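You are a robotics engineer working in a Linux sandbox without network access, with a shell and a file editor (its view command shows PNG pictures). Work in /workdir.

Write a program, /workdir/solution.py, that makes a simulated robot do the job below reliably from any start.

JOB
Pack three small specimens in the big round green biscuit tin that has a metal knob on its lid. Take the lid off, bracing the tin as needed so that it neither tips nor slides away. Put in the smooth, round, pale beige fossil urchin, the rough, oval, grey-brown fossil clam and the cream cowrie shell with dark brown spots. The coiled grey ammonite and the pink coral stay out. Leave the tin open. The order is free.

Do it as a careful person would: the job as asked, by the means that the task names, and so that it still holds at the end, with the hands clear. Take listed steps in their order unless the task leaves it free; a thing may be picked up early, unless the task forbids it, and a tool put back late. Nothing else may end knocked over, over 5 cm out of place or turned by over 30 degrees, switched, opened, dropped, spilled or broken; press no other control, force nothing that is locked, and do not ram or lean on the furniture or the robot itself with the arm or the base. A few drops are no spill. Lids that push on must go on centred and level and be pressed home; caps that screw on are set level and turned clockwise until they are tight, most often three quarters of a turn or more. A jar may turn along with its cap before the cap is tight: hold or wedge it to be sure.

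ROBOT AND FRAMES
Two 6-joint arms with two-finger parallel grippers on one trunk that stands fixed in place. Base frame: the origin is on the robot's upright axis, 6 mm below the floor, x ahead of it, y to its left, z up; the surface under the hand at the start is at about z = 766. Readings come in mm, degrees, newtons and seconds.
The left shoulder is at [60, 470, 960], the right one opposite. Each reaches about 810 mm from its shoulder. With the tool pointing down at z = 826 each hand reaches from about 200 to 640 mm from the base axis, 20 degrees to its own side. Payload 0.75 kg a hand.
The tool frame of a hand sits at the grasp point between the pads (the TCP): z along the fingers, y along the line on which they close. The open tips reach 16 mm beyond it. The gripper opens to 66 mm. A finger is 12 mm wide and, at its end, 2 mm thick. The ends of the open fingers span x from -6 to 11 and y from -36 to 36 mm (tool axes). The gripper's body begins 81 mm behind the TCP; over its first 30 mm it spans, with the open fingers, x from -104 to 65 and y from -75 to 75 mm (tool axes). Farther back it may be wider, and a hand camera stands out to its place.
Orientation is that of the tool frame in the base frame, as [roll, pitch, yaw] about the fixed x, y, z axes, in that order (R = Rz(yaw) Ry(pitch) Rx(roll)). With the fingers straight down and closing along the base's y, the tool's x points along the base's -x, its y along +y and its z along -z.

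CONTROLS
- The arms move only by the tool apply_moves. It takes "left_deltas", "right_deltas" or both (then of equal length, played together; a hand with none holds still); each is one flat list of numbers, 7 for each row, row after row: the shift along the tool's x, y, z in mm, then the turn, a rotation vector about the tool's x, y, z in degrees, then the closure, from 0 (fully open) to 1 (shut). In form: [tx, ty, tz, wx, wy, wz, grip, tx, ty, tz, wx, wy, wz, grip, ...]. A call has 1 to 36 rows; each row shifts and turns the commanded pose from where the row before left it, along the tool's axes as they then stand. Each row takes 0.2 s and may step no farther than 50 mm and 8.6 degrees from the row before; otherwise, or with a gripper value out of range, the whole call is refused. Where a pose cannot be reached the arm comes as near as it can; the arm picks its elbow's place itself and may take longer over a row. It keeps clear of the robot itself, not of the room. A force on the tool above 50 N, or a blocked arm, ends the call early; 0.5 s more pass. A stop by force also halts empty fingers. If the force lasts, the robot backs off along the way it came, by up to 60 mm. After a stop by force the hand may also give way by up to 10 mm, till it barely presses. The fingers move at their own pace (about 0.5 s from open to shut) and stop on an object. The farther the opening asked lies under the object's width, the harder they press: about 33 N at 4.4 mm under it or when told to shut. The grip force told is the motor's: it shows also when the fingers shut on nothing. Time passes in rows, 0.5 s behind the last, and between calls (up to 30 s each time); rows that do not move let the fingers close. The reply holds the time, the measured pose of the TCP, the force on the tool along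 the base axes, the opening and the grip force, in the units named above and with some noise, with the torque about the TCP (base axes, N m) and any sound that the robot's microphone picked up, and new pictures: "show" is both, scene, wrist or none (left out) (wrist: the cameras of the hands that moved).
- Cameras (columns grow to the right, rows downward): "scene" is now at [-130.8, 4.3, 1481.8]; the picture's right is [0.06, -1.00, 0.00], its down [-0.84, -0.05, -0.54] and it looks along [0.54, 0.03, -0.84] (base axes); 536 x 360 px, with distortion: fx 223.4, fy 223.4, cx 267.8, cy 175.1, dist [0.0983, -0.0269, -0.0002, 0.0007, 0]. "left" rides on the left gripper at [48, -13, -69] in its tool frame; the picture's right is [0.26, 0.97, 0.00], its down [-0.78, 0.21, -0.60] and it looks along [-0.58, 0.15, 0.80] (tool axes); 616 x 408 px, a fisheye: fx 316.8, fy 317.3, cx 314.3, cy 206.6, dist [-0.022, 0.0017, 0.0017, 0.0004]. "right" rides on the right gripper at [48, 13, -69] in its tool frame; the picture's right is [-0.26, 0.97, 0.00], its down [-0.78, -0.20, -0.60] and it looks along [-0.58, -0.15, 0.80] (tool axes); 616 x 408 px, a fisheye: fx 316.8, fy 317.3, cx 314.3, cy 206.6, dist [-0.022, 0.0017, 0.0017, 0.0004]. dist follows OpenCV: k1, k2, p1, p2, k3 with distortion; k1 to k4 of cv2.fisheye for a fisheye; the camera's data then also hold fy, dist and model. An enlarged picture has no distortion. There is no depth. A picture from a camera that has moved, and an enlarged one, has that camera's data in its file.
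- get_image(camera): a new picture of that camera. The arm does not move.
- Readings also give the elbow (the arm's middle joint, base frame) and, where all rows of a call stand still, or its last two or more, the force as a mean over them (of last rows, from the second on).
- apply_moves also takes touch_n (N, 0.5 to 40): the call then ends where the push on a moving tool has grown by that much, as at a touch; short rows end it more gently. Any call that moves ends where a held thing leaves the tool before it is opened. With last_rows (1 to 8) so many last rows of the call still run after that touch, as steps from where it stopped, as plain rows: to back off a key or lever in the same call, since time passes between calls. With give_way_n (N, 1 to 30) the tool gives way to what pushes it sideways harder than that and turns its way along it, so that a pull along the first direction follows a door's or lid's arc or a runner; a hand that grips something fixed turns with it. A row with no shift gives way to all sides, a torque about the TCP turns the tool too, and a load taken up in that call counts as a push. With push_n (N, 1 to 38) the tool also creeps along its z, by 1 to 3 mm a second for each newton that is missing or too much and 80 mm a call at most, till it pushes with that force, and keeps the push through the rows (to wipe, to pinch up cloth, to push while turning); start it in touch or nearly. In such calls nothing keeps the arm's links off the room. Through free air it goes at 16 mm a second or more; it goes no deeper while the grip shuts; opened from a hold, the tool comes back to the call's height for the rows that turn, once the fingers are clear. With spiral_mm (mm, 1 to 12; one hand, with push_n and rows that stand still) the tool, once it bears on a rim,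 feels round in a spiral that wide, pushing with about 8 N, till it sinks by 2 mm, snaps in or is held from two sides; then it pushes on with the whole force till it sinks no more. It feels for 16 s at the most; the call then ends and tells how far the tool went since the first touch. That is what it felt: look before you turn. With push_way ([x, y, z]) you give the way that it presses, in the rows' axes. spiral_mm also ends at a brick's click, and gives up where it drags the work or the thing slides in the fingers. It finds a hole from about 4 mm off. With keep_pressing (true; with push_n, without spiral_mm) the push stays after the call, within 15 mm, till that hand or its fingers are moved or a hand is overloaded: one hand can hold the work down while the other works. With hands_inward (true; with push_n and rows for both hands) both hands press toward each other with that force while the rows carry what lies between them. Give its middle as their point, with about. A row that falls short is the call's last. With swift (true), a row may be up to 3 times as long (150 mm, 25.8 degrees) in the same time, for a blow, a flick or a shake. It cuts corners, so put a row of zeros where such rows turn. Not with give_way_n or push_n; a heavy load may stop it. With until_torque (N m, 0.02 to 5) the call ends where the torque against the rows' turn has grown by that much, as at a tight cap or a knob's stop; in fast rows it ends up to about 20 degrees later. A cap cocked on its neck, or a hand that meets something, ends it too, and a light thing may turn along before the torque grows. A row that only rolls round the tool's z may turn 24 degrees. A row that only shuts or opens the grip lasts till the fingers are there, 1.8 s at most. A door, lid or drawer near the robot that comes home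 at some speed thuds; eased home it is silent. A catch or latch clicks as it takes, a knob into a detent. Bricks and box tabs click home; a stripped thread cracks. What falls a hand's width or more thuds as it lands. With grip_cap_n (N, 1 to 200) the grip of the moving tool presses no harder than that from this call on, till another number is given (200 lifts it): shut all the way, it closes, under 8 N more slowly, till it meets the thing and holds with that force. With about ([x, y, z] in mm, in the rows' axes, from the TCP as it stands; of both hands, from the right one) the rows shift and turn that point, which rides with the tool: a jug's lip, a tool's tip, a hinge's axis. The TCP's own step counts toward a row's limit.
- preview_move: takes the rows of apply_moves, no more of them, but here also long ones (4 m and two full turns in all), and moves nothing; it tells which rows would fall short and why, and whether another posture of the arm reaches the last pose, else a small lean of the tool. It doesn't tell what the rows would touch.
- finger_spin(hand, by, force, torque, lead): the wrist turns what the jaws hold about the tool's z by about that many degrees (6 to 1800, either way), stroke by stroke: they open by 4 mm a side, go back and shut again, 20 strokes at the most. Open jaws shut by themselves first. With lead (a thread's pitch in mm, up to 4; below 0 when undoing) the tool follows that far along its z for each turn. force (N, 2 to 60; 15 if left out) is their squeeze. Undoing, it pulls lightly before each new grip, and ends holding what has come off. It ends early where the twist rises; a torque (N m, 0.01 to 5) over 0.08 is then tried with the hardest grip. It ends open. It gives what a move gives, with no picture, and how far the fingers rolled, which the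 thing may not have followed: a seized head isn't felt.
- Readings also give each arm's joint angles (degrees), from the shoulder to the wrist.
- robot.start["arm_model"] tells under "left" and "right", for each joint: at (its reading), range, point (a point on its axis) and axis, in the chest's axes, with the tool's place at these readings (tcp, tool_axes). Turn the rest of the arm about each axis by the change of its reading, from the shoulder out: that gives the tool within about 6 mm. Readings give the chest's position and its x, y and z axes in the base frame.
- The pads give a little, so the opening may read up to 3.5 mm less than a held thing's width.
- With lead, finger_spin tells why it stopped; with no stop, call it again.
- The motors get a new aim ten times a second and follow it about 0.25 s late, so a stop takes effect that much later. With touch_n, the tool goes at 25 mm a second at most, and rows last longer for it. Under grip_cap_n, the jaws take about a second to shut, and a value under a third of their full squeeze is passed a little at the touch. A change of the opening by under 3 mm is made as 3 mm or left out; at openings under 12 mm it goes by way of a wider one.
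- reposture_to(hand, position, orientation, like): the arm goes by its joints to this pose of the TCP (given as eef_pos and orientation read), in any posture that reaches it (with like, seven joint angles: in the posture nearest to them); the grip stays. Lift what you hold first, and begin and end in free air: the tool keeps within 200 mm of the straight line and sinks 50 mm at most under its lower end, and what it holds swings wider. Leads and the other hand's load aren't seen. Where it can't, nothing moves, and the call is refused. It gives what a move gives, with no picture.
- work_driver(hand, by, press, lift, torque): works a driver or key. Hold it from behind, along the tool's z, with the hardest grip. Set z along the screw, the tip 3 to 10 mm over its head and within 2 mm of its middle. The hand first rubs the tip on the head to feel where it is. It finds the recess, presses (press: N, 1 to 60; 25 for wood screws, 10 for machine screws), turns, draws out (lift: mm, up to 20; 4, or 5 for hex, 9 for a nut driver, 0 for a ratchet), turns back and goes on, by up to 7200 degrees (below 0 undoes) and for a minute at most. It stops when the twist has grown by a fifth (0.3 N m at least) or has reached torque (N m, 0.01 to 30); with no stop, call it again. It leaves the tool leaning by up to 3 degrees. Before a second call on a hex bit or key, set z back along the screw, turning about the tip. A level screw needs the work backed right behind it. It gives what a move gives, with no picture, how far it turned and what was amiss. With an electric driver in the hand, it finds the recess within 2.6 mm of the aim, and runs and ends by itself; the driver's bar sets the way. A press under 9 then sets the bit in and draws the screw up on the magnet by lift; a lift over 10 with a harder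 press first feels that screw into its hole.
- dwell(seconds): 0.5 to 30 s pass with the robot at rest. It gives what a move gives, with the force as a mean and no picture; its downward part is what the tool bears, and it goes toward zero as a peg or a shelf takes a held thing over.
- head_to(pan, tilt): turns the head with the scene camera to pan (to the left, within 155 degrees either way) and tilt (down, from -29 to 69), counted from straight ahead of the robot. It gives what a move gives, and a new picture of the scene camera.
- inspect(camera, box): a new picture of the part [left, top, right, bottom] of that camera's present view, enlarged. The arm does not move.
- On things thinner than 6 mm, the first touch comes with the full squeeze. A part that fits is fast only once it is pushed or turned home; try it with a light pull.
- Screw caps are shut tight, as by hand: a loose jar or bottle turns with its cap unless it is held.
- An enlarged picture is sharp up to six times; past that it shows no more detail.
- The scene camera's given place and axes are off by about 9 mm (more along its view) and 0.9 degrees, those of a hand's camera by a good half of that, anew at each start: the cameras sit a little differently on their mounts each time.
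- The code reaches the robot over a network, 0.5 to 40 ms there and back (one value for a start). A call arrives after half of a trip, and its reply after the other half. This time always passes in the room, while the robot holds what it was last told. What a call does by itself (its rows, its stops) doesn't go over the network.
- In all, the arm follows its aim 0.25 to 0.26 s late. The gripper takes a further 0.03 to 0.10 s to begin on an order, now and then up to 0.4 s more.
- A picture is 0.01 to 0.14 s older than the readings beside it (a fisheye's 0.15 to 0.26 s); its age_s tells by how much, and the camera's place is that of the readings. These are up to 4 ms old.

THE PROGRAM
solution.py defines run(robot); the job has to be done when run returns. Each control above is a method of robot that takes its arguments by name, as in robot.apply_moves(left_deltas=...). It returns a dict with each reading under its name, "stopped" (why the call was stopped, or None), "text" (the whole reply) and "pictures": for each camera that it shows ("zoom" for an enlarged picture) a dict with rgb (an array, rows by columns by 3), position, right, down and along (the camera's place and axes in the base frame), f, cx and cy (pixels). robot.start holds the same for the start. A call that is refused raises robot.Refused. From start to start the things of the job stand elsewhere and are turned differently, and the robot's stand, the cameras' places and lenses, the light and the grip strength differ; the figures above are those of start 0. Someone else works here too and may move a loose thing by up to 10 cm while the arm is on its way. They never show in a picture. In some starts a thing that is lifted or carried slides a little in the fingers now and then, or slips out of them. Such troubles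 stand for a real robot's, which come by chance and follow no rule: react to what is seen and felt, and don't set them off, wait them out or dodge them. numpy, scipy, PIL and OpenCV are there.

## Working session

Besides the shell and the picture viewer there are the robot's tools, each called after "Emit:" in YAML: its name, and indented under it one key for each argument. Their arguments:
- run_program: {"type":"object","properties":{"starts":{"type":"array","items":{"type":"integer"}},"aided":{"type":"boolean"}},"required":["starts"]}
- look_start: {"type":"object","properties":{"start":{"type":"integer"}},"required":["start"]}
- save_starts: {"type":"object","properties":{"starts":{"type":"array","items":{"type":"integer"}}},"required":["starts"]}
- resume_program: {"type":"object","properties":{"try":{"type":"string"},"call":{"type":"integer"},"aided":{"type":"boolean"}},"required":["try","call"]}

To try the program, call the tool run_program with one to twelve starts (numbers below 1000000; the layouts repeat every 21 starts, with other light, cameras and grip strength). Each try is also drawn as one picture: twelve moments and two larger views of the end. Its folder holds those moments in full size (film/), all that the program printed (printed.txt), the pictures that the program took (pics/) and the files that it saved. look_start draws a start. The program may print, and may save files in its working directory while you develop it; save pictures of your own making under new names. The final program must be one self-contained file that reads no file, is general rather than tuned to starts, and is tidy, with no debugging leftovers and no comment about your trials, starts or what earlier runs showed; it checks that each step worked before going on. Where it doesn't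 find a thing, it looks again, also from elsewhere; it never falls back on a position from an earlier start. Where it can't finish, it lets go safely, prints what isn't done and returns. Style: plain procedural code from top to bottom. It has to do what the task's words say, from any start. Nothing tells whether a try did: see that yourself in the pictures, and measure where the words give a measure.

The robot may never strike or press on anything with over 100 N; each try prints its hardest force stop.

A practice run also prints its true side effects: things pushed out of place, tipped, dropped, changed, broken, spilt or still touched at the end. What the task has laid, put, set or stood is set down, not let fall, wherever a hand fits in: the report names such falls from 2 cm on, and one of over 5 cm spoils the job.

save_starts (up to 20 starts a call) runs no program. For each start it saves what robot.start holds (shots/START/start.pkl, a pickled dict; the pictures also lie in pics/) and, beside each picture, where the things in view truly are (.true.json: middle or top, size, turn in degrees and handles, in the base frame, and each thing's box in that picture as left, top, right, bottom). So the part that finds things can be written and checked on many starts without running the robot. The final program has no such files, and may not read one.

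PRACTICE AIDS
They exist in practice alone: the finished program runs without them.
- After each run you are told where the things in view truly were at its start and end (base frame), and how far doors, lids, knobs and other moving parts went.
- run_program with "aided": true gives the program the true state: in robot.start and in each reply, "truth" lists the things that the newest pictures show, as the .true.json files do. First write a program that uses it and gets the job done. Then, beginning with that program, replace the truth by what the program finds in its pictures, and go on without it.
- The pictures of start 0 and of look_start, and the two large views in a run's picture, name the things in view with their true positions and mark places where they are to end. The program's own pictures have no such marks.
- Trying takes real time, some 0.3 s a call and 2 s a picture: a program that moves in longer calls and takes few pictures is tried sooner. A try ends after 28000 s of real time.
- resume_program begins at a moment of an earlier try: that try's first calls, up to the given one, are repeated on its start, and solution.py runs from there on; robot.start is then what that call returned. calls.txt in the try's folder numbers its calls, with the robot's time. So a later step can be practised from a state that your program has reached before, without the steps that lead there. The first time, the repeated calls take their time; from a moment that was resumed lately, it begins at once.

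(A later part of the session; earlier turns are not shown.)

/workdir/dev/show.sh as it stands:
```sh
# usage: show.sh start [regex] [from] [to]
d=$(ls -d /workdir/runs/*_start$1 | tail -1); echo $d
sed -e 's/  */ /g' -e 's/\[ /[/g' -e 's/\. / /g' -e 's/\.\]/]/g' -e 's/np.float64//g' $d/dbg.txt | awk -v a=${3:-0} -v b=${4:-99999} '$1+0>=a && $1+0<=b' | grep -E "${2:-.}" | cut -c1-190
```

Emit:
run_program:
  starts: [0]
  aided: true

```text
start 0: the program ran to its end; ended at 357 s after 232 calls; force stops 0; side effects: none; picture: runs/011_start0/film.png
truly, at the start (base frame, mm): round tin middle [519.0, 80.0, 808.0], turned -86.0 degrees; fossil urchin middle [315.0, 35.0, 781.0], turned 70.0 degrees; fossil clam middle [305.0, 154.0, 777.0], turned 62.0 degrees; cowrie shell middle [287.0, 233.0, 779.0], turned 28.0 degrees; lid middle [519.0, 80.0, 854.0], turned -86.0 degrees
truly, at the end (base frame, mm): round tin middle [517.0, 81.0, 808.0], turned -86.0 degrees; fossil urchin middle [495.0, 77.0, 785.0], turned 151.0 degrees; fossil clam middle [547.0, 44.0, 781.0], turned 139.0 degrees; cowrie shell middle [541.0, 97.0, 783.0], turned -39.0 degrees; door bolt middle [404.0, -409.0, 1039.0], slid to 0.0 (shut 0.0, open 18.0)
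truly, parts that move: door bolt slides from 0 (shut) to 18 (open) mm: 0 at the start, 0 to 0 on the way, 0 at the end; right table drawer slides from 0 (shut) to 290 (open) mm: 0 at the start, 0 to 0 on the way, 0 at the end; specimen scale tare button slides from 0 (shut) to 2 (open) mm: -0 at the start, -0 to -0 on the way, -0 at the end; ink pad lid turns from 0 (shut) to 172 (open) degrees: 153.8 at the start, 153.8 to 153.8 on the way, 153.8 at the end
Done.
```

```bash
cd /workdir; bash dev/show.sh 0 '!!|check|foot |lid at|lid plan|over|expected|grip|miss|choices|packing|FAIL|grasp plan' | grep -v ' move '
```

```text
/workdir/runs/011_start0
 21 lid plan ((10.936520220937183), 'left', array([444.6, 355.8])) 147.36
 23 see left cowrie FAIL sc 0.35 vis 0.00 sur 0.0 res 0.00 err [-5.8 10.9 -2.5] size [0.9 1.2 0.1] yaw -3 desk -2.6
 33 miss [-0.1 0.5 0.6] True
 34 grip l 0.00 -> 20.20 33.00
 35 foot 0.77 [-0.4 6.2]
 36 !! None ['heard: pop']
 38 !! stopped in row 17 (left hand): the held thing left the tool; the commanded pose is now the measured one []
 40 grip l 66.00 -> 66.00 0.10
 43 lid at [425.6 190.6 77.4 -23.4 -21 ]
 46 lid plan ((7.141233839634573), 'left', array([393.1, 433 ])) 145.09
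 48 see left urchin FAIL sc 0.30 vis 0.00 sur 0.0 res 0.00 err [-2.2 7.2 -0.4] size [0.8 2.4 1 ] yaw -35 desk -1.0
 56 miss [0 -0.5 0.2] True
 57 grip l 0.00 -> 20.00 33.10
 69 grip l 31.00 -> 30.90 0.00
 71 grip l 66.00 -> 66.00 0.00
 74 lid at [393.7 431.9 17.7 -3.4 3.2]
 79 lid plan ((44.39725519046437), 'left', array([321.5, 772.4])) 111.00
 81 see left urchin FAIL sc 0.50 vis 0.47 sur 0.0 res 0.00 err [0.5 2.5 -1.1] size [0.8 2.3 0.9] yaw -35 desk -1.6
 89 miss [1.9 0.8 0.2] True
 90 grip l 0.00 -> 20.20 33.30
105 grip l 31.20 -> 31.20 0.10
107 grip l 66.00 -> 66.00 0.10
110 lid at [324.4 769.9 17.2 0.2 -0.2]
110 choices [((0.7), 'clam', 'left'), ((0.8), 'cowrie', 'left'), ((0.3), 'urchin', 'left')]
112 check urchin 9.05 (np.float32(0.0), np.float32(0.0053322315), (0.11100393601165615), array([-0.4, -0.1], dtype=float32))
112 grasp plan 1.30 66.00
113 grip l 66.00 -> 66.00 0.10
119 see left tin FAIL sc 0.68 vis 0.34 sur 0.0 res 0.00 err [3 1.3] r,h [96.7 87.5] desk 1.3
119 see left urchin FAIL sc 0.35 vis 0.61 sur 0.0 res 0.00 err [-6.3 -35.8 1.8] size [4.1 -2.1 0.8] yaw -20 desk 1.3
121 grip l 66.00 -> 66.00 0.10
125 choices [((0.8), 'clam', 'left'), ((0.8), 'cowrie', 'left'), ((3.3), 'urchin', 'left')]
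127 check clam 4.80 (np.float32(0.005364214), np.float32(0.009418488), (0.32184686214439995), array([-0.4, -0.1], dtype=float32))
127 grasp plan 1.49 66.00
128 grip l 66.00 -> 66.00 0.10
132 see left tin FAIL sc 0.68 vis 0.26 sur 0.0 res 0.00 err [2.5 1.3] r,h [96.8 87.3] desk 1.0
136 miss [-3.1 -1.8 1 ] True
138 miss [-3 -1.8 0.8] True
140 miss [-2.8 -1.9 0.5] True
141 grip l 0.00 -> 45.60 9.60
141 expected ((46.788903801362544), (0.43083240438056486))
145 packing clam q 14.37 worth 13.64 [45 -9 0]
158 over -0.89
160 grip l 56.40 -> 56.40 0.10
162 grip l 66.00 -> 66.00 0.00
164 choices [((0.8), 'cowrie', 'left'), ((3.3), 'urchin', 'left')]
166 check cowrie 6.08 (np.float32(0.10722908), np.float32(0.027888775), (0.2301579944774554), array([-0.5, -0.2], dtype=float32))
166 grasp plan 1.00 61.34
167 grip l 61.34 -> 63.10 0.00
175 miss [0.9 -1 0.5] True
176 grip l 0.00 -> 37.10 10.30
176 expected ((39.09956629565762), (0.6667812174750969))
180 packing cowrie q 14.63 worth 14.07 [-0 27 0]
192 over 1.58
194 grip l 47.10 -> 47.20 0.00
196 grip l 66.00 -> 66.00 0.10
198 choices [((3.3), 'urchin', 'left')]
200 check urchin 7.07 (np.float32(1.8934112e-05), np.float32(0.005493164), (0.11744654274260304), array([-0.4, -0.1], dtype=float32))
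200 grasp plan 0.97 66.00
201 grip l 66.00 -> 66.00 0.00
209 miss [-1.2 -1 -1.8] True
210 grip l 0.00 -> 41.60 9.50
210 expected ((45.17685885844286), (0.7595902496741711))
214 packing urchin q 15.20 worth 15.20 [-18 -18 -0]
225 over -0.96
227 grip l 52.60 -> 52.60 0.10
229 grip l 66.00 -> 65.70 0.10
```

Emit:
run_program:
  starts: [5,7,8,17,18]
  aided: true

```text
start 5: the program ran to its end; ended at 240 s after 158 calls; force stops 0; side effects: none; picture: runs/012_start5/film.png
truly, at the start (base frame, mm): round tin middle [535.0, 99.0, 798.0], turned -84.0 degrees; fossil urchin middle [364.0, -48.0, 771.0], turned 42.0 degrees; fossil clam middle [329.0, 132.0, 767.0], turned -12.0 degrees; cowrie shell middle [475.0, 269.0, 770.0], turned -58.0 degrees; lid middle [535.0, 99.0, 844.0], turned -84.0 degrees; pink coral middle [648.0, -73.0, 784.0], turned -54.0 degrees; specimen dish middle [648.0, -71.0, 772.0], turned -84.0 degrees; ink pad middle [646.0, 346.0, 762.0], turned -75.0 degrees; right table drawer middle [477.0, 224.0, 666.0], slid to 0.0 (shut 0.0, open 290.0); ink pad lid middle [719.0, 365.0, 778.0], turned to 161.0 degrees (shut 0.0, open 172.0)
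truly, at the end (base frame, mm): round tin middle [536.0, 99.0, 798.0], turned -85.0 degrees; fossil urchin middle [558.0, 121.0, 775.0], turned 86.0 degrees; fossil clam middle [506.0, 99.0, 771.0], turned -14.0 degrees; cowrie shell middle [556.0, 50.0, 774.0], turned -73.0 degrees; door bolt middle [436.0, -393.0, 1029.0], slid to 0.0 (shut 0.0, open 18.0); lid middle [454.0, 460.0, 773.0], turned -48.0 degrees
truly, parts that move: right table drawer slides from 0 (shut) to 290 (open) mm: 0 at the start, 0 to 0 on the way, 0 at the end; ink pad lid turns from 0 (shut) to 172 (open) degrees: 161 at the start, 161 to 161 on the way, 161 at the end; door bolt slides from 0 (shut) to 18 (open) mm: 0 at the start, 0 to 0 on the way, 0 at the end; specimen scale tare button slides from 0 (shut) to 2 (open) mm: -0 at the start, -0 to -0 on the way, -0 at the end
Done.

start 7: the program ran to its end; ended at 282 s after 181 calls; force stops 0; side effects: none; picture: runs/012_start7/film.png
truly, at the start (base frame, mm): round tin middle [570.0, 17.0, 802.0], turned -86.0 degrees; fossil urchin middle [427.0, -27.0, 775.0], turned 166.0 degrees; fossil clam middle [347.0, -14.0, 771.0], turned 98.0 degrees; cowrie shell middle [442.0, 164.0, 773.0], turned -83.0 degrees; lid middle [570.0, 17.0, 848.0], turned -86.0 degrees; door bolt middle [457.0, -472.0, 1033.0], slid to 0.0 (shut 0.0, open 18.0); right table drawer middle [515.0, 143.0, 670.0], slid to 0.0 (shut 0.0, open 290.0); pink coral middle [678.0, -158.0, 788.0], turned -56.0 degrees; specimen dish middle [677.0, -156.0, 776.0], turned -86.0 degrees
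truly, at the end (base frame, mm): round tin middle [568.0, 16.0, 802.0], turned -86.0 degrees; fossil urchin middle [610.0, 31.0, 779.0], turned 153.0 degrees; fossil clam middle [629.0, -17.0, 775.0], turned 91.0 degrees; cowrie shell middle [585.0, -33.0, 777.0], turned -28.0 degrees; door bolt middle [457.0, -472.0, 1033.0], slid to 0.0 (shut 0.0, open 18.0); lid middle [440.0, 356.0, 777.0], turned -61.0 degrees
truly, parts that move: door bolt slides from 0 (shut) to 18 (open) mm: 0 at the start, 0 to 0 on the way, 0 at the end; right table drawer slides from 0 (shut) to 290 (open) mm: 0 at the start, 0 to 0 on the way, 0 at the end; specimen scale tare button slides from 0 (shut) to 2 (open) mm: -0 at the start, -0 to -0 on the way, -0 at the end; ink pad lid turns from 0 (shut) to 172 (open) degrees: 159.1 at the start, 159.1 to 159.1 on the way, 159.1 at the end
Done.

start 8: the program ran to its end; ended at 401 s after 249 calls; force stops 0; side effects: none; picture: runs/012_start8/film.png
truly, at the start (base frame, mm): round tin middle [532.0, -32.0, 808.0], turned -95.0 degrees; fossil urchin middle [484.0, -172.0, 781.0], turned 24.0 degrees; fossil clam middle [482.0, 121.0, 777.0], turned 94.0 degrees; cowrie shell middle [418.0, 215.0, 778.0], turned -179.0 degrees; lid middle [532.0, -32.0, 853.0], turned -95.0 degrees; door bolt middle [342.0, -496.0, 1038.0], slid to 0.0 (shut 0.0, open 18.0); pink coral middle [611.0, -222.0, 793.0], turned -65.0 degrees; specimen dish middle [611.0, -220.0, 781.0], turned -95.0 degrees; right table drawer middle [498.0, 102.0, 676.0], slid to 0.0 (shut 0.0, open 290.0)
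truly, at the end (base frame, mm): round tin middle [533.0, -30.0, 808.0], turned -95.0 degrees; fossil urchin middle [591.0, -13.0, 785.0], turned 29.0 degrees; fossil clam middle [533.0, -54.0, 781.0], turned -110.0 degrees; cowrie shell middle [525.0, 21.0, 782.0], turned -122.0 degrees; door bolt middle [342.0, -496.0, 1038.0], slid to 0.0 (shut 0.0, open 18.0)
truly, parts that move: door bolt slides from 0 (shut) to 18 (open) mm: 0 at the start, 0 to 0 on the way, 0 at the end; right table drawer slides from 0 (shut) to 290 (open) mm: 0 at the start, 0 to 0 on the way, 0 at the end; specimen scale tare button slides from 0 (shut) to 2 (open) mm: -0 at the start, -0 to -0 on the way, -0 at the end; ink pad lid turns from 0 (shut) to 172 (open) degrees: 158.5 at the start, 158.5 to 158.5 on the way, 158.5 at the end; left table drawer slides from 0 (shut) to 290 (open) mm: 0 at the start, 0 to 0 on the way, 0 at the end
Done.

start 17: the program ran to its end; ended at 244 s after 153 calls; force stops 0; side effects: none; picture: runs/012_start17/film.png
truly, at the start (base frame, mm): round tin middle [563.0, -697.0, 807.0], turned -133.0 degrees; fossil urchin middle [390.0, -557.0, 780.0], turned -170.0 degrees; fossil clam middle [507.0, -426.0, 776.0], turned 66.0 degrees; cowrie shell middle [602.0, -477.0, 777.0], turned 31.0 degrees; lid middle [563.0, -697.0, 852.0], turned -133.0 degrees
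truly, at the end (base frame, mm): round tin middle [563.0, -697.0, 807.0], turned -133.0 degrees; fossil urchin middle [551.0, -730.0, 784.0], turned 136.0 degrees; fossil clam middle [555.0, -674.0, 780.0], turned -60.0 degrees; cowrie shell middle [608.0, -717.0, 781.0], turned -26.0 degrees
truly, parts that move: right table drawer slides from 0 (shut) to 290 (open) mm: 0 at the start, 0 to 0 on the way, 0 at the end; ink pad lid turns from 0 (shut) to 172 (open) degrees: 167.7 at the start, 167.7 to 167.7 on the way, 167.7 at the end; specimen scale tare button slides from 0 (shut) to 2 (open) mm: -0 at the start, -0 to -0 on the way, -0 at the end
Done.

start 18: the program ran to its end; ended at 263 s after 174 calls; force stops 0; side effects: none; picture: runs/012_start18/film.png
truly, at the start (base frame, mm): round tin middle [427.0, 785.0, 806.0], turned -41.0 degrees; fossil urchin middle [428.0, 532.0, 780.0], turned -142.0 degrees; fossil clam middle [155.0, 715.0, 777.0], turned 56.0 degrees; cowrie shell middle [228.0, 649.0, 776.0], turned 114.0 degrees; door bolt middle [694.0, 360.0, 1037.0], slid to 0.0 (shut 0.0, open 18.0); lid middle [427.0, 785.0, 852.0], turned -41.0 degrees
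truly, at the end (base frame, mm): round tin middle [424.0, 783.0, 806.0], turned -41.0 degrees; fossil urchin middle [473.0, 803.0, 784.0], turned -148.0 degrees; fossil clam middle [429.0, 755.0, 781.0], turned 106.0 degrees; cowrie shell middle [410.0, 809.0, 780.0], turned 47.0 degrees; door bolt middle [694.0, 360.0, 1037.0], slid to 0.0 (shut 0.0, open 18.0)
truly, parts that move: door bolt slides from 0 (shut) to 18 (open) mm: 0 at the start, 0 to 0 on the way, 0 at the end; right table drawer slides from 0 (shut) to 290 (open) mm: 0 at the start, 0 to 0 on the way, 0 at the end; specimen scale tare button slides from 0 (shut) to 2 (open) mm: -0 at the start, -0 to -0 on the way, -0 at the end; ink pad lid turns from 0 (shut) to 172 (open) degrees: 158.8 at the start, 158.8 to 158.8 on the way, 158.8 at the end
Done.
```

```bash
cd /workdir; bash dev/show.sh 0 '.' 33 46;  bash dev/show.sh 0 '.' 56 76; for s in 5 7 8 17 18; do bash dev/show.sh $s '!!|check|foot |lid at|lid plan|over|choices' | grep -v ' move ' | cut -c1-110; done
```

```text
/workdir/runs/011_start0
 33 see left shut tin OK sc 0.75 vis 0.35 sur 0.7 res 0.16 err [-0.5 10.2] r,h [97 87.3] desk -1.1
 33 see left knob OK sc 0.89 vis 1.00 sur 0.6 res 0.15 err [-0.2 10.4 2.4] knob [0.2 -0.1 15.3 9.4] desk -1.3
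 33 miss [-0.1 0.5 0.6] True
 34 grip l 0.00 -> 20.20 33.00
 35 foot 0.77 [-0.4 6.2]
 36 !! None ['heard: pop']
 36 move l t31 [520 90 895 12 0 0] off [-1.7 1 -8.5 -0.9 0.1 0.1] F [-0 2 -10] g 20.20 | lid [-3 -8 12] foot 80 tilt 1
 37 move l t33 [520 90 929 12 0 0] off [-0.4 0.3 -7.1 -0.8 0.1 -0.3] F [-3 3 -10] g 20.20 | lid [-3 -9 14] foot 112 tilt 0
 38 !! stopped in row 17 (left hand): the held thing left the tool; the commanded pose is now the measured one []
 38 move l t37 [446 356 874 12 0 0] off [25.2 -83.1 61.8 1.1 -0.1 0 ] F [-1 -0 -0] g 0.00 
 39 move l t39 [471 272 966 13 0 0] off [4.4 -1.7 10.4 1.9 0.1 0.4] F [1 -0 -10] g 0.00 
 40 grip l 66.00 -> 66.00 0.10
 41 move l t43 [297 287 1150 0 0 0] off [-2.9 0.3 4.4 1.3 -0 -0.2] F [2 -0 -8] g 66.00 
 42 see scene lid OK sc 0.87 vis 1.00 sur 1.1 res 0.25 err [-8.7 8.8 9.9] knob [0.2 -0.1 15.3 9.4] desk -1.5
 42 see scene lid OK sc 0.91 vis 0.99 sur 0.8 res 0.24 err [-10.5 8.5 11.9] knob [0.2 -0.1 15.3 9.4] desk -1.6
 43 see scene knob OK sc 0.92 vis 1.00 sur 0.6 res 0.19 err [-10.5 8.5 12 ] knob [0.2 -0.1 15.3 9.4] desk -1.6
 43 lid at [425.6 190.6 77.4 -23.4 -21 ]
 45 move l t46 [394 383 1014 -8 0 0] off [5.2 0.3 -1.7 -0.2 -0.4 -0.2] F [2 -2 6] g 66.00 
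 46 lid plan ((7.141233839634573), 'left', array([393.1, 433 ])) 145.09
/workdir/runs/011_start0
 56 see left lid OK sc 0.73 vis 0.35 sur 0.3 res 0.14 err [-2.5 5.8 1.2] knob [0.3 0 15.5 9.5] desk -3.0
 56 see left knob OK sc 0.91 vis 1.00 sur 0.5 res 0.15 err [-2.5 5.8 1.2] knob [0.3 0 15.5 9.5] desk -3.0
 56 miss [0 -0.5 0.2] True
 57 grip l 0.00 -> 20.00 33.10
 58 move l t64 [428 194 926 -0 1 -0] off [-0.1 1.1 -1.6 -0.1 -0.1 0.2] F [-14 12 -5] g 20.00 | lid [-1 -4 11] foot 117 tilt 0
 59 move l t68 [397 432 871 -0 1 -0] off [1.7 -0.5 1.2 0.3 -0.5 0.2] F [1 -0 5] g 20.00 | lid [-0 -2 12] foot 64 tilt 1
 60 move l t69 [397 432 856 -0 1 -0] off [-0 -2.2 0.5 -0.1 -0.5 0.5] F [1 1 5] g 20.00 | lid [-1 -3 11] foot 49 tilt 0
 61 move l t71 [397 432 841 -0 1 -0] off [0.1 -1.8 0.7 0.1 -0.5 0.4] F [3 -1 5] g 20.00 | lid [-1 -2 11] foot 34 tilt 1
 62 move l t72 [397 432 827 -0 1 -0] off [0.3 -1.6 -0.6 0.1 -0.4 0.3] F [3 -0 5] g 20.00 | lid [-1 -2 12] foot 19 tilt 1
 63 move l t74 [397 432 819 -0 1 -0] off [0.3 -1.4 -0.1 0.2 -0.4 0.3] F [3 -2 5] g 20.00 | lid [-1 -3 11] foot 11 tilt 1
 64 move l t75 [397 432 813 -0 1 -0] off [0.4 -1.4 -0.3 0.2 -0.4 0.5] F [3 0 5] g 20.00 | lid [-1 -3 11] foot 5 tilt 1
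 65 move l t76 [397 432 808 -0 1 -0] off [0.5 -1.3 -0.8 0.2 -0.3 0.5] F [2 -1 5] g 20.00 | lid [-0 -3 12] foot 0 tilt 0
 66 move l t78 [397 432 804 -0 1 -0] off [0.9 -1.2 2.1 0.3 -0.2 0.5] F [-2 1 13] g 20.00 | lid [-1 -3 11] foot 0 tilt 0
 67 move l t79 [397 432 800 -0 1 -0] off [1.1 -1.1 6 0.3 -0.2 0.5] F [-3 1 21] g 20.00 | lid [-1 -3 11] foot 0 tilt 0
 69 grip l 31.00 -> 30.90 0.00
 70 move l t84 [398 431 903 0 0 0] off [0.1 -1.5 1.3 0.1 -0.3 0.1] F [0 0 -11] g 30.90 
 71 grip l 66.00 -> 66.00 0.00
 72 move l t88 [297 287 1150 0 0 0] off [0.2 -1.4 -0.2 -0.1 0.4 0.1] F [-9 9 -11] g 66.00 
 73 see scene lid OK sc 0.93 vis 1.00 sur 1.1 res 0.52 err [4.9 12.5 -4 ] knob [0.3 0 15.5 9.5] desk -3.0
 73 see scene lid OK sc 0.92 vis 1.00 sur 0.9 res 0.40 err [1.9 10.4 1.2] knob [0.3 0 15.5 9.5] desk -3.1
 74 see scene knob OK sc 0.91 vis 1.00 sur 4.3 res 0.18 err [-4.2 4.8 1.1] knob [0.2 0 15.5 9.4] desk -3.0
 74 lid at [393.7 431.9 17.7 -3.4 3.2]
 76 move l t91 [397 380 1013 -8 0 0] off [-0.9 0.6 0.5 0.3 -0.3 -0.1] F [-0 -0 6] g 66.00 
/workdir/runs/012_start5
 17 lid plan ((15.85289988559636), 'left', array([461 , 454.8])) 145.12
 30 !! None ['heard: pop']
 31 foot 0.79 [-4.3 4.6]
 52 lid at [461.3 452.9 17.5 0.5 -0.4]
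 52 choices [((0.6), 'clam', 'left'), ((0.4), 'cowrie', 'left'), ((0.5), 'urchin', 'left')]
 54 check cowrie 7.45 (np.float32(0.10756738), np.float32(0.024381638), (0.1755374858508837), array([-0.1, -0 
 79 over 4.80
 85 choices [((0.6), 'clam', 'left'), ((0.4), 'urchin', 'left')]
 87 check urchin 8.66 (np.float32(5.1060357e-05), np.float32(0.00498724), (0.08924293045045176), array([-0.2, 
115 over 0.09
121 choices [((0.6), 'clam', 'left')]
123 check clam 3.65 (np.float32(0.0024875333), np.float32(0.009566307), (0.3322956856118557), array([-0.2, -0 
151 over 0.23
/workdir/runs/012_start7
 17 lid plan ((23.064252296745003), 'left', array([435.4, 359.7])) 144.52
 17 lid plan ((49.862228100774445), 'right', array([441.4, -189.3])) 116.27
 31 foot 0.78 [2.1 5.3]
 32 !! None ['heard: pop']
 47 !! None ["left hand out of reach, approached as far as the arm can: row 4 (row 4: the arm can't take that 
 52 lid at [439.6 355.3 16.4 -0 -0.4]
 52 choices [((1.2), 'clam', 'left'), ((1.4), 'cowrie', 'left'), ((1.3), 'urchin', 'left')]
 54 check clam 13.18 (np.float32(0.005124237), np.float32(0.012343645), (0.28153958731180645), array([-0.7, -0
 88 over -3.33
 94 choices [((1.4), 'cowrie', 'left'), ((1.3), 'urchin', 'left')]
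 96 check urchin 10.81 (np.float32(0.0), np.float32(0.0059399605), (0.12086154224390272), array([-0.7, -0.3], 
109 choices [((1.4), 'cowrie', 'left'), ((4.3), 'urchin', 'left')]
111 check cowrie 14.53 (np.float32(0.11879004), np.float32(0.030142069), (0.1326595990470789), array([-0.8, -0
137 over 3.46
143 choices [((4.3), 'urchin', 'left')]
145 check urchin 11.48 (np.float32(0.0), np.float32(0.005646229), (0.08499088013654928), array([-0.7, -0.3], d
174 over -0.23
/workdir/runs/012_start8
 19 lid plan ((38.74177267849505), 'left', array([458.1, 390.3])) 134.24
 31 foot 0.78 [-3.5 5.3]
 32 !! None ['heard: pop']
 47 !! None ["left hand out of reach, approached as far as the arm can: row 4 (row 4: the arm can't take that 
 52 lid at [462 389.2 17.8 0.2 -0.4]
 52 choices [((8.3), 'clam', 'left'), ((8.1), 'cowrie', 'left'), ((1.5), 'urchin', 'right')]
 54 check urchin 4.83 (np.float32(0.00017614076), np.float32(0.0051584244), (0.1275524005508547), array([-0.4,
 82 over -3.80
 88 choices [((8.3), 'clam', 'left'), ((8.1), 'cowrie', 'left')]
 92 check cowrie 6.21 (np.float32(0.09767672), np.float32(0.019134045), (0.17281526133896358), array([-0.3, -0
115 over -0.17
121 choices [((8.4), 'clam', 'left'), ((4.9), 'cowrie', 'right')]
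124 check cowrie 3.40 (np.float32(0.10587397), np.float32(0.02596283), (0.21312590537166595), array([-0.5, -0.
151 over -0.60
157 choices [((8.4), 'clam', 'left')]
161 check clam 4.80 (np.float32(0.0065220273), np.float32(0.012650013), (0.3239401975973451), array([-0.5, -0.
180 choices [((12.6), 'clam', 'left')]
183 check clam 4.68 (np.float32(0.00499647), np.float32(0.012208462), (0.23185522994704388), array([-0.5, -0.3
205 over 0.23
211 choices [((6.9), 'clam', 'right')]
214 check clam 4.29 (np.float32(0.007239059), np.float32(0.013871431), (0.2750202801194489), array([-0.4, -0.2
242 over -1.33
/workdir/runs/012_start17
 17 lid plan ((36.61438200890227), 'right', array([326.9, -739.3])) 114.60
 29 foot 0.81 [-0.2 4.3]
 30 !! None ['heard: pop']
 49 lid at [325.8 -738.7 17.3 -0.5 -0.3]
 49 choices [((0.7), 'clam', 'right'), ((0.0), 'cowrie', 'right'), ((0.2), 'urchin', 'right')]
 51 check cowrie 3.26 (np.float32(0.11194941), np.float32(0.029750824), (0.17387762418503075), array([-0.5, -0
 77 over -0.43
 83 choices [((0.8), 'clam', 'right'), ((0.2), 'urchin', 'right')]
 85 check urchin 7.63 (np.float32(0.0010187887), np.float32(0.006038189), (0.10730744832349208), array([-0.4, 
112 over -2.82
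118 choices [((0.7), 'clam', 'right')]
120 check clam 1.34 (np.float32(0.0033398161), np.float32(0.0114889145), (0.4128354418576662), array([-0.4, -0
146 over -2.28
/workdir/runs/012_start18
 33 lid plan ((7.931851462867883), 'left', array([188.4, 908 ])) 145.07
 45 foot 0.81 [-1.7 5.2]
 46 !! None ['heard: pop']
 69 lid at [186.5 909 15.2 -0.1 0.1]
 69 choices [((1.2), 'clam', 'left'), ((1.1), 'cowrie', 'left'), ((0.0), 'urchin', 'left')]
 71 check urchin 6.98 (np.float32(0.00015114702), np.float32(0.0042037964), (0.09926706802232788), array([-0.2
 96 over 1.57
102 choices [((1.2), 'clam', 'left'), ((1.1), 'cowrie', 'left')]
104 check cowrie 6.74 (np.float32(0.110646546), np.float32(0.027118206), (0.24119320754691986), array([-0.3, -
132 over -4.52
138 choices [((1.3), 'clam', 'left')]
140 check clam 6.42 (np.float32(0.0038342741), np.float32(0.009475708), (0.37210585272786095), array([-0.2, -0
167 over -1.52
```

View /workdir/runs/011_start0/film.png

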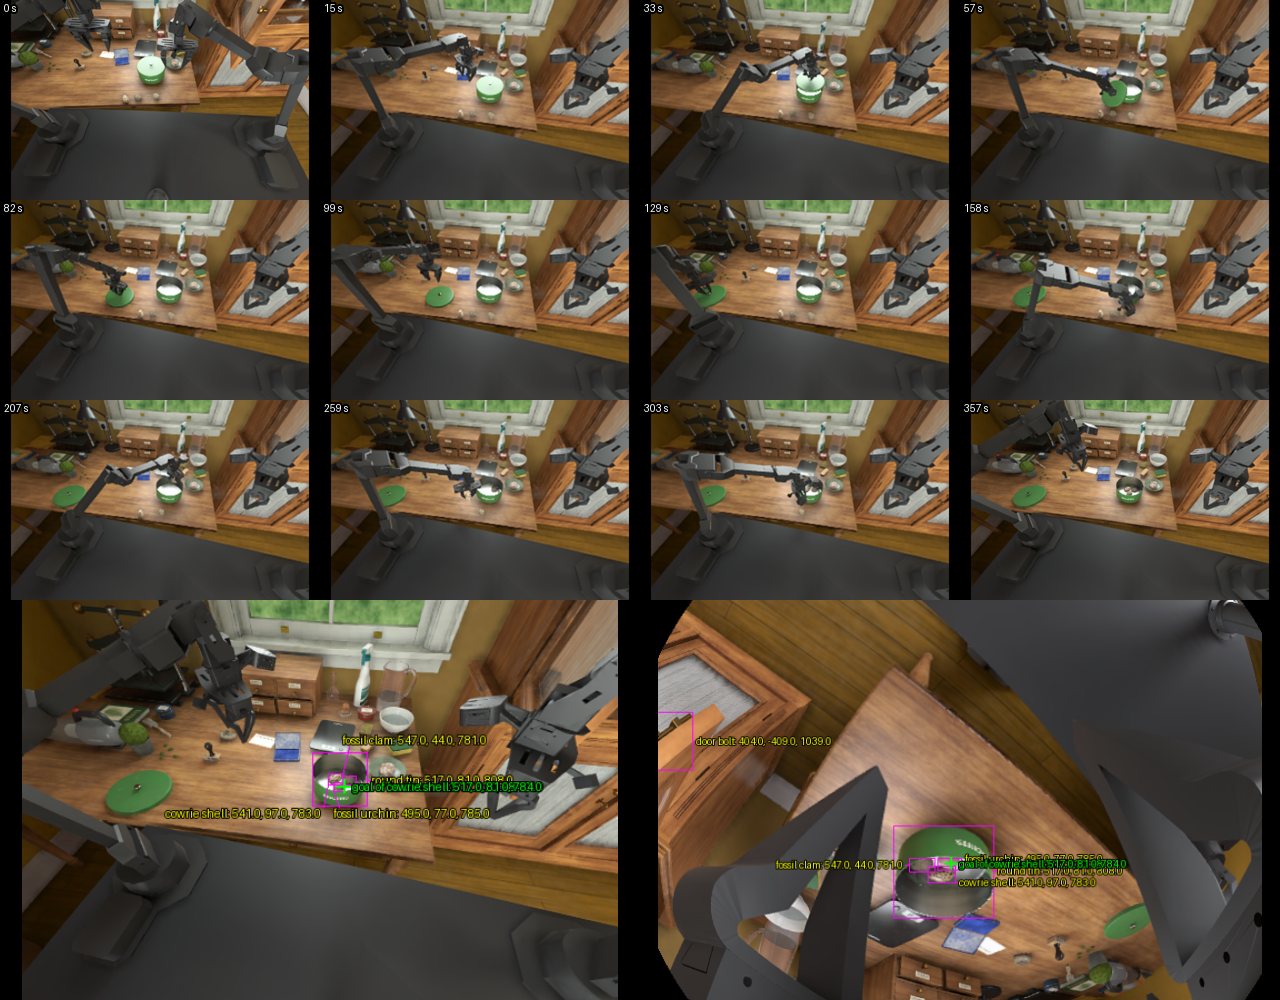

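```bash
cd /workdir; bash dev/show.sh 7 '.' 99 109 | grep -v looks | cut -c1-150;  bash dev/show.sh 8 '.' 166 180 | cut -c1-150; grep -h "out of reach" runs/012_start[78]/dbg.txt | cut -c1-400;  bash dev/show.sh 7 'move' 44 50
```

```text
/workdir/runs/012_start7
 99 see left tin OK sc 0.86 vis 0.76 sur 1.0 res 0.44 err [-5.1 -2.8] r,h [96.4 85.8] desk -3.2
 99 see left urchin OK sc 0.92 vis 1.00 sur 0.9 res 0.18 err [-7.4 0.1 -2.4] size [1.3 0.5 1.4] yaw -8 desk -3.1
100 move l t149 [398 -15 845 19 9 24] off [0.4 2.1 0.2 0.1 -0.3 -0.1] F [-13 18 2] g 66.00 
101 see left tin OK sc 0.85 vis 0.72 sur 1.2 res 0.49 err [-4.7 -2.9] r,h [96.5 85.5] desk -3.4
101 see left urchin OK sc 0.90 vis 1.00 sur 15.6 res 0.25 err [2.7 -41.5 -2.8] size [1.9 -0.2 1.3] yaw -15 desk -3.4
102 move l t151 [407 -5 809 19 9 23] off [1.3 0.4 0.8 0.4 -0.3 0.1] F [3 -4 6] g 66.00 
103 see left tin OK sc 0.82 vis 0.56 sur 1.1 res 0.31 err [-4.4 -3 ] r,h [96.7 85.3] desk -3.9
103 see left urchin FAIL sc 0.50 vis 0.93 sur 0.0 res 0.00 err [2.9 -41.4 -3.3] size [1.8 -0.2 1.3] yaw -15 desk -3.9
104 move l t154 [409 -5 896 20 8 23] off [0.4 -1.2 -4.6 -0.2 -0.1 -0.1] F [-1 4 -8] g 66.00 
105 grip l 66.00 -> 66.00 0.10
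106 move l t159 [247 235 1150 0 0 0] off [-7.3 -1.4 4.2 1.7 -0.2 0.3] F [0 -0 -10] g 66.00 
108 see scene tin OK sc 0.90 vis 1.00 sur 1.2 res 0.61 err [-4.3 -3.1] r,h [96.6 85.2] desk -3.9
109 choices [((1.4), 'cowrie', 'left'), ((4.3), 'urchin', 'left')]
/workdir/runs/012_start8
166 see left tin OK sc 0.79 vis 0.48 sur 0.9 res 0.21 err [2.9 -3.6] r,h [97.4 85.3] desk -4.1
166 see left clam OK sc 0.88 vis 1.00 sur 0.8 res 0.28 err [1.3 -2.4 -4.4] size [0.9 -0 0.4] yaw -5 desk -4.1
167 move l t268 [483 116 813 -0 0 -51] off [1.5 1.8 0.5 0.1 0.1 -0.1] F [3 -2 6] g 65.60 
168 see left tin OK sc 0.75 vis 0.40 sur 0.5 res 0.12 err [2.9 -3.5] r,h [97.4 85.3] desk -4.0
168 see left clam FAIL sc 0.39 vis 0.79 sur 0.0 res 0.00 err [-90.8 -11.4 -4.3] size [0.9 -0 0.4] yaw -5 desk -4.0
169 move l t270 [485 117 901 0 0 -51] off [0.2 0.2 -0.2 -0.1 0 0.2] F [1 -2 -8] g 65.60 
170 grip l 66.00 -> 65.60 0.00
171 move l t275 [252 240 1150 0 0 0] off [-7.9 -1.7 5.6 0.9 -0 1 ] F [2 -1 -8] g 65.60 
173 see scene tin OK sc 0.90 vis 1.00 sur 1.5 res 0.52 err [2.9 -3.5] r,h [97.5 85.2] desk -4.1
174 looks [610.5 -224.3] clam 34.14
175 looks [1020.9 -56.9] clam 30.38
176 looks [713.1 49.3] None inf
177 looks [844.5 -305.3] clam 54.17
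178 looks [632.1 -244.1] cowrie 45.97
179 looks [569.1 -235.1] cowrie 124.58
180 looks [570.9 126.7] clam 8.56
180 choices [((12.6), 'clam', 'left')]
 47 !! None ["left hand out of reach, approached as far as the arm can: row 4 (row 4: the arm can't take that pose from this posture; short by 8.0 mm and 2.0 degrees)"]
 47 !! None ["left hand out of reach, approached as far as the arm can: row 4 (row 4: the arm can't take that pose from this posture; short by 10.0 mm and 2.0 degrees)"]
/workdir/runs/012_start7
 44 move l t54 [433 359 790 33 -0 0] off [1.5 -1.7 6 0.9 -0.6 0.2] F [-14 3 19] g 20.10 | lid [-1 2 9] foot 0 tilt 0
 48 move l t61 [434 355 897 34 -1 1] off [8.2 -3.8 17.3 2.9 0.2 0.2] F [-0 2 -13] g 31.10 
 50 move l t66 [247 235 1150 0 0 0] off [2.7 -6.8 -5.5 -0.2 1.5 0.2] F [-8 12 -12] g 66.00 
```

Emit:
run_program:
  starts: [4,6,9,10,11,12,13,14]
  aided: true

```text
start 4: the program ran to its end; ended at 278 s after 176 calls; force stops 0; side effects: none; picture: runs/013_start4/film.png
truly, at the start (base frame, mm): round tin middle [490.0, 59.0, 811.0], turned -87.0 degrees; fossil urchin middle [334.0, -109.0, 784.0], turned 14.0 degrees; fossil clam middle [292.0, 54.0, 780.0], turned 22.0 degrees; cowrie shell middle [423.0, 237.0, 781.0], turned -127.0 degrees; lid middle [490.0, 59.0, 856.0], turned -87.0 degrees; ink pad middle [610.0, 301.0, 775.0], turned -78.0 degrees; pink coral middle [596.0, -117.0, 796.0], turned -57.0 degrees; specimen dish middle [595.0, -115.0, 784.0], turned -87.0 degrees; ink pad lid middle [682.0, 317.0, 796.0], turned to 152.1 degrees (shut 0.0, open 172.0); rubber stamp middle [528.0, 592.0, 807.0], turned -87.0 degrees; ammonite label card middle [688.0, 436.0, 769.0], turned -98.0 degrees; specimen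 scale tare button middle [682.0, 81.0, 787.0], slid to -0.0 (shut 0.0, open 2.0)
truly, at the end (base frame, mm): round tin middle [489.0, 60.0, 811.0], turned -87.0 degrees; fossil urchin middle [512.0, 82.0, 788.0], turned 59.0 degrees; fossil clam middle [525.0, 24.0, 784.0], turned -41.0 degrees; cowrie shell middle [457.0, 51.0, 785.0], turned 171.0 degrees; door bolt middle [371.0, -429.0, 1041.0], slid to 0.0 (shut 0.0, open 18.0); lid middle [447.0, 435.0, 785.0], turned -48.0 degrees
truly, parts that move: ink pad lid turns from 0 (shut) to 172 (open) degrees: 152.1 at the start, 152.1 to 152.1 on the way, 152.1 at the end; specimen scale tare button slides from 0 (shut) to 2 (open) mm: -0 at the start, -0 to -0 on the way, -0 at the end; door bolt slides from 0 (shut) to 18 (open) mm: 0 at the start, 0 to 0 on the way, 0 at the end
Done.

start 6: the program ran to its end; ended at 256 s after 158 calls; force stops 0; side effects: none; picture: runs/013_start6/film.png
truly, at the start (base frame, mm): round tin middle [547.0, 62.0, 809.0], turned -88.0 degrees; fossil urchin middle [345.0, 25.0, 782.0], turned 66.0 degrees; fossil clam middle [328.0, 155.0, 778.0], turned 61.0 degrees; cowrie shell middle [453.0, 255.0, 779.0], turned 129.0 degrees; lid middle [547.0, 62.0, 854.0], turned -88.0 degrees; right table drawer middle [498.0, 191.0, 677.0], slid to 0.0 (shut 0.0, open 290.0)
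truly, at the end (base frame, mm): round tin middle [545.0, 64.0, 809.0], turned -88.0 degrees; fossil urchin middle [547.0, 24.0, 786.0], turned 141.0 degrees; fossil clam middle [543.0, 86.0, 782.0], turned -59.0 degrees; cowrie shell middle [593.0, 48.0, 783.0], turned 140.0 degrees; door bolt middle [413.0, -422.0, 1039.0], slid to 0.0 (shut 0.0, open 18.0)
truly, parts that move: right table drawer slides from 0 (shut) to 290 (open) mm: 0 at the start, 0 to 0 on the way, 0 at the end; door bolt slides from 0 (shut) to 18 (open) mm: 0 at the start, 0 to 0 on the way, 0 at the end; specimen scale tare button slides from 0 (shut) to 2 (open) mm: -0 at the start, -0 to -0 on the way, -0 at the end; ink pad lid turns from 0 (shut) to 172 (open) degrees: 165.2 at the start, 165.2 to 165.2 on the way, 165.2 at the end
Done.

start 9: the program ran to its end; ended at 298 s after 191 calls; force stops 0; side effects: none; picture: runs/013_start9/film.png
truly, at the start (base frame, mm): round tin middle [576.0, 42.0, 808.0], turned -89.0 degrees; fossil urchin middle [499.0, -117.0, 781.0], turned 180.0 degrees; fossil clam middle [389.0, 72.0, 778.0], turned -42.0 degrees; cowrie shell middle [550.0, 255.0, 779.0], turned 104.0 degrees; lid middle [576.0, 42.0, 853.0], turned -89.0 degrees; door bolt middle [438.0, -441.0, 1038.0], slid to 0.0 (shut 0.0, open 18.0); right table drawer middle [527.0, 171.0, 676.0], slid to 0.0 (shut 0.0, open 290.0)
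truly, at the end (base frame, mm): round tin middle [574.0, 42.0, 808.0], turned -89.0 degrees; fossil urchin middle [603.0, 56.0, 785.0], turned -123.0 degrees; fossil clam middle [629.0, 13.0, 782.0], turned -70.0 degrees; cowrie shell middle [569.0, -12.0, 783.0], turned 114.0 degrees; door bolt middle [438.0, -441.0, 1038.0], slid to 0.0 (shut 0.0, open 18.0); lid middle [465.0, 430.0, 782.0], turned -55.0 degrees
truly, parts that move: door bolt slides from 0 (shut) to 18 (open) mm: 0 at the start, 0 to 0 on the way, 0 at the end; right table drawer slides from 0 (shut) to 290 (open) mm: 0 at the start, 0 to 0 on the way, 0 at the end; specimen scale tare button slides from 0 (shut) to 2 (open) mm: -0 at the start, -0 to -0 on the way, -0 at the end; ink pad lid turns from 0 (shut) to 172 (open) degrees: 164.5 at the start, 164.5 to 164.5 on the way, 164.5 at the end
Done.

start 10: the program ran to its end; ended at 240 s after 150 calls; force stops 0; side effects: none; picture: runs/013_start10/film.png
truly, at the start (base frame, mm): round tin middle [535.0, 55.0, 796.0], turned -85.0 degrees; fossil urchin middle [386.0, -122.0, 769.0], turned 111.0 degrees; fossil clam middle [303.0, 86.0, 765.0], turned -13.0 degrees; cowrie shell middle [450.0, 282.0, 765.0], turned 134.0 degrees; lid middle [535.0, 55.0, 841.0], turned -85.0 degrees; right table drawer middle [478.0, 180.0, 664.0], slid to 0.0 (shut 0.0, open 290.0); ink pad middle [648.0, 301.0, 760.0], turned -76.0 degrees; ink pad lid middle [721.0, 319.0, 776.0], turned to 159.7 degrees (shut 0.0, open 172.0)
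truly, at the end (base frame, mm): round tin middle [531.0, 57.0, 796.0], turned -85.0 degrees; fossil urchin middle [535.0, 64.0, 773.0], turned -67.0 degrees; fossil clam middle [525.0, 12.0, 769.0], turned -75.0 degrees; cowrie shell middle [587.0, 47.0, 769.0], turned 136.0 degrees; door bolt middle [430.0, -436.0, 1026.0], slid to 0.0 (shut 0.0, open 18.0)
truly, parts that move: right table drawer slides from 0 (shut) to 290 (open) mm: 0 at the start, 0 to 0 on the way, 0 at the end; ink pad lid turns from 0 (shut) to 172 (open) degrees: 159.7 at the start, 159.7 to 159.7 on the way, 159.7 at the end; door bolt slides from 0 (shut) to 18 (open) mm: 0 at the start, 0 to 0 on the way, 0 at the end; specimen scale tare button slides from 0 (shut) to 2 (open) mm: -0 at the start, -0 to -0 on the way, -0 at the end; left table drawer slides from 0 (shut) to 290 (open) mm: 0 at the start, 0 to 0 on the way, 0 at the end
Done.

start 11: the program ran to its end; ended at 272 s after 177 calls; force stops 0; side effects: none; picture: runs/013_start11/film.png
truly, at the start (base frame, mm): round tin middle [718.0, 533.0, 801.0], turned -50.0 degrees; fossil urchin middle [738.0, 364.0, 774.0], turned 12.0 degrees; fossil clam middle [621.0, 397.0, 771.0], turned 146.0 degrees; cowrie shell middle [500.0, 599.0, 772.0], turned 111.0 degrees
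truly, at the end (base frame, mm): round tin middle [715.0, 533.0, 801.0], turned -50.0 degrees; fossil urchin middle [756.0, 486.0, 778.0], turned -17.0 degrees; fossil clam middle [778.0, 547.0, 775.0], turned -143.0 degrees; cowrie shell middle [712.0, 557.0, 776.0], turned -145.0 degrees
truly, parts that move: right table drawer slides from 0 (shut) to 290 (open) mm: 0 at the start, 0 to 0 on the way, 0 at the end; specimen scale tare button slides from 0 (shut) to 2 (open) mm: -0 at the start, -0 to -0 on the way, -0 at the end; ink pad lid turns from 0 (shut) to 172 (open) degrees: 165.7 at the start, 165.7 to 165.7 on the way, 165.7 at the end; door bolt slides from 0 (shut) to 18 (open) mm: 0 at the start, 0 to 0 on the way, 0 at the end
Done.

start 12: the program ran to its end; ended at 259 s after 175 calls; force stops 0; side effects: none; picture: runs/013_start12/film.png
truly, at the start (base frame, mm): round tin middle [563.0, 23.0, 800.0], turned -85.0 degrees; fossil urchin middle [412.0, -6.0, 774.0], turned -78.0 degrees; fossil clam middle [333.0, -13.0, 770.0], turned -104.0 degrees; cowrie shell middle [413.0, 184.0, 770.0], turned -175.0 degrees; lid middle [563.0, 23.0, 845.0], turned -85.0 degrees; right table drawer middle [507.0, 149.0, 668.0], slid to 0.0 (shut 0.0, open 290.0); ink pad middle [679.0, 268.0, 764.0], turned -76.0 degrees
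truly, at the end (base frame, mm): round tin middle [558.0, 23.0, 800.0], turned -86.0 degrees; fossil urchin middle [559.0, -29.0, 778.0], turned -119.0 degrees; fossil clam middle [580.0, 28.0, 774.0], turned -32.0 degrees; cowrie shell middle [618.0, -11.0, 774.0], turned 103.0 degrees; door bolt middle [455.0, -467.0, 1030.0], slid to 0.0 (shut 0.0, open 18.0)
truly, parts that move: right table drawer slides from 0 (shut) to 290 (open) mm: 0 at the start, 0 to 0 on the way, 0 at the end; door bolt slides from 0 (shut) to 18 (open) mm: 0 at the start, 0 to 0 on the way, 0 at the end; ink pad lid turns from 0 (shut) to 172 (open) degrees: 156.1 at the start, 156.1 to 156.1 on the way, 156.1 at the end; specimen scale tare button slides from 0 (shut) to 2 (open) mm: -0 at the start, -0 to -0 on the way, -0 at the end
Done.

start 13: the program ran to its end; ended at 253 s after 165 calls; force stops 0; side effects: none; picture: runs/013_start13/film.png
truly, at the start (base frame, mm): round tin middle [558.0, 48.0, 797.0], turned -86.0 degrees; fossil urchin middle [334.0, 69.0, 771.0], turned -156.0 degrees; fossil clam middle [396.0, 178.0, 767.0], turned -82.0 degrees; cowrie shell middle [483.0, 226.0, 767.0], turned 33.0 degrees; lid middle [558.0, 48.0, 843.0], turned -86.0 degrees
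truly, at the end (base frame, mm): round tin middle [554.0, 50.0, 797.0], turned -86.0 degrees; fossil urchin middle [610.0, 27.0, 775.0], turned -116.0 degrees; fossil clam middle [576.0, 68.0, 771.0], turned -1.0 degrees; cowrie shell middle [556.0, -3.0, 771.0], turned -44.0 degrees; door bolt middle [447.0, -442.0, 1028.0], slid to 0.0 (shut 0.0, open 18.0)
truly, parts that move: door bolt slides from 0 (shut) to 18 (open) mm: 0 at the start, 0 to 0 on the way, 0 at the end; right table drawer slides from 0 (shut) to 290 (open) mm: 0 at the start, 0 to 0 on the way, 0 at the end; specimen scale tare button slides from 0 (shut) to 2 (open) mm: -0 at the start, -0 to -0 on the way, -0 at the end; ink pad lid turns from 0 (shut) to 172 (open) degrees: 163.8 at the start, 163.8 to 163.8 on the way, 163.8 at the end
Done.

start 14: the program ran to its end; ended at 249 s after 157 calls; force stops 0; side effects: none; picture: runs/013_start14/film.png
truly, at the start (base frame, mm): round tin middle [526.0, 18.0, 800.0], turned -91.0 degrees; fossil urchin middle [298.0, -34.0, 774.0], turned 137.0 degrees; fossil clam middle [314.0, 114.0, 770.0], turned -174.0 degrees; cowrie shell middle [476.0, 187.0, 771.0], turned -156.0 degrees; lid middle [526.0, 18.0, 846.0], turned -91.0 degrees; pink coral middle [619.0, -165.0, 785.0], turned -61.0 degrees; right table drawer middle [482.0, 149.0, 668.0], slid to 0.0 (shut 0.0, open 290.0); specimen dish middle [618.0, -163.0, 773.0], turned -91.0 degrees; ink pad middle [664.0, 251.0, 764.0], turned -82.0 degrees
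truly, at the end (base frame, mm): round tin middle [525.0, 18.0, 800.0], turned -91.0 degrees; fossil urchin middle [536.0, -38.0, 778.0], turned 127.0 degrees; fossil clam middle [500.0, 20.0, 774.0], turned -9.0 degrees; cowrie shell middle [581.0, 22.0, 775.0], turned 153.0 degrees; door bolt middle [371.0, -459.0, 1031.0], slid to 0.0 (shut 0.0, open 18.0); lid middle [498.0, 379.0, 775.0], turned -58.0 degrees
truly, parts that move: right table drawer slides from 0 (shut) to 290 (open) mm: 0 at the start, 0 to 0 on the way, 0 at the end; door bolt slides from 0 (shut) to 18 (open) mm: 0 at the start, 0 to 0 on the way, 0 at the end; specimen scale tare button slides from 0 (shut) to 2 (open) mm: -0 at the start, -0 to -0 on the way, -0 at the end; ink pad lid turns from 0 (shut) to 172 (open) degrees: 172 at the start, 172 to 172 on the way, 172 at the end
Done.
```

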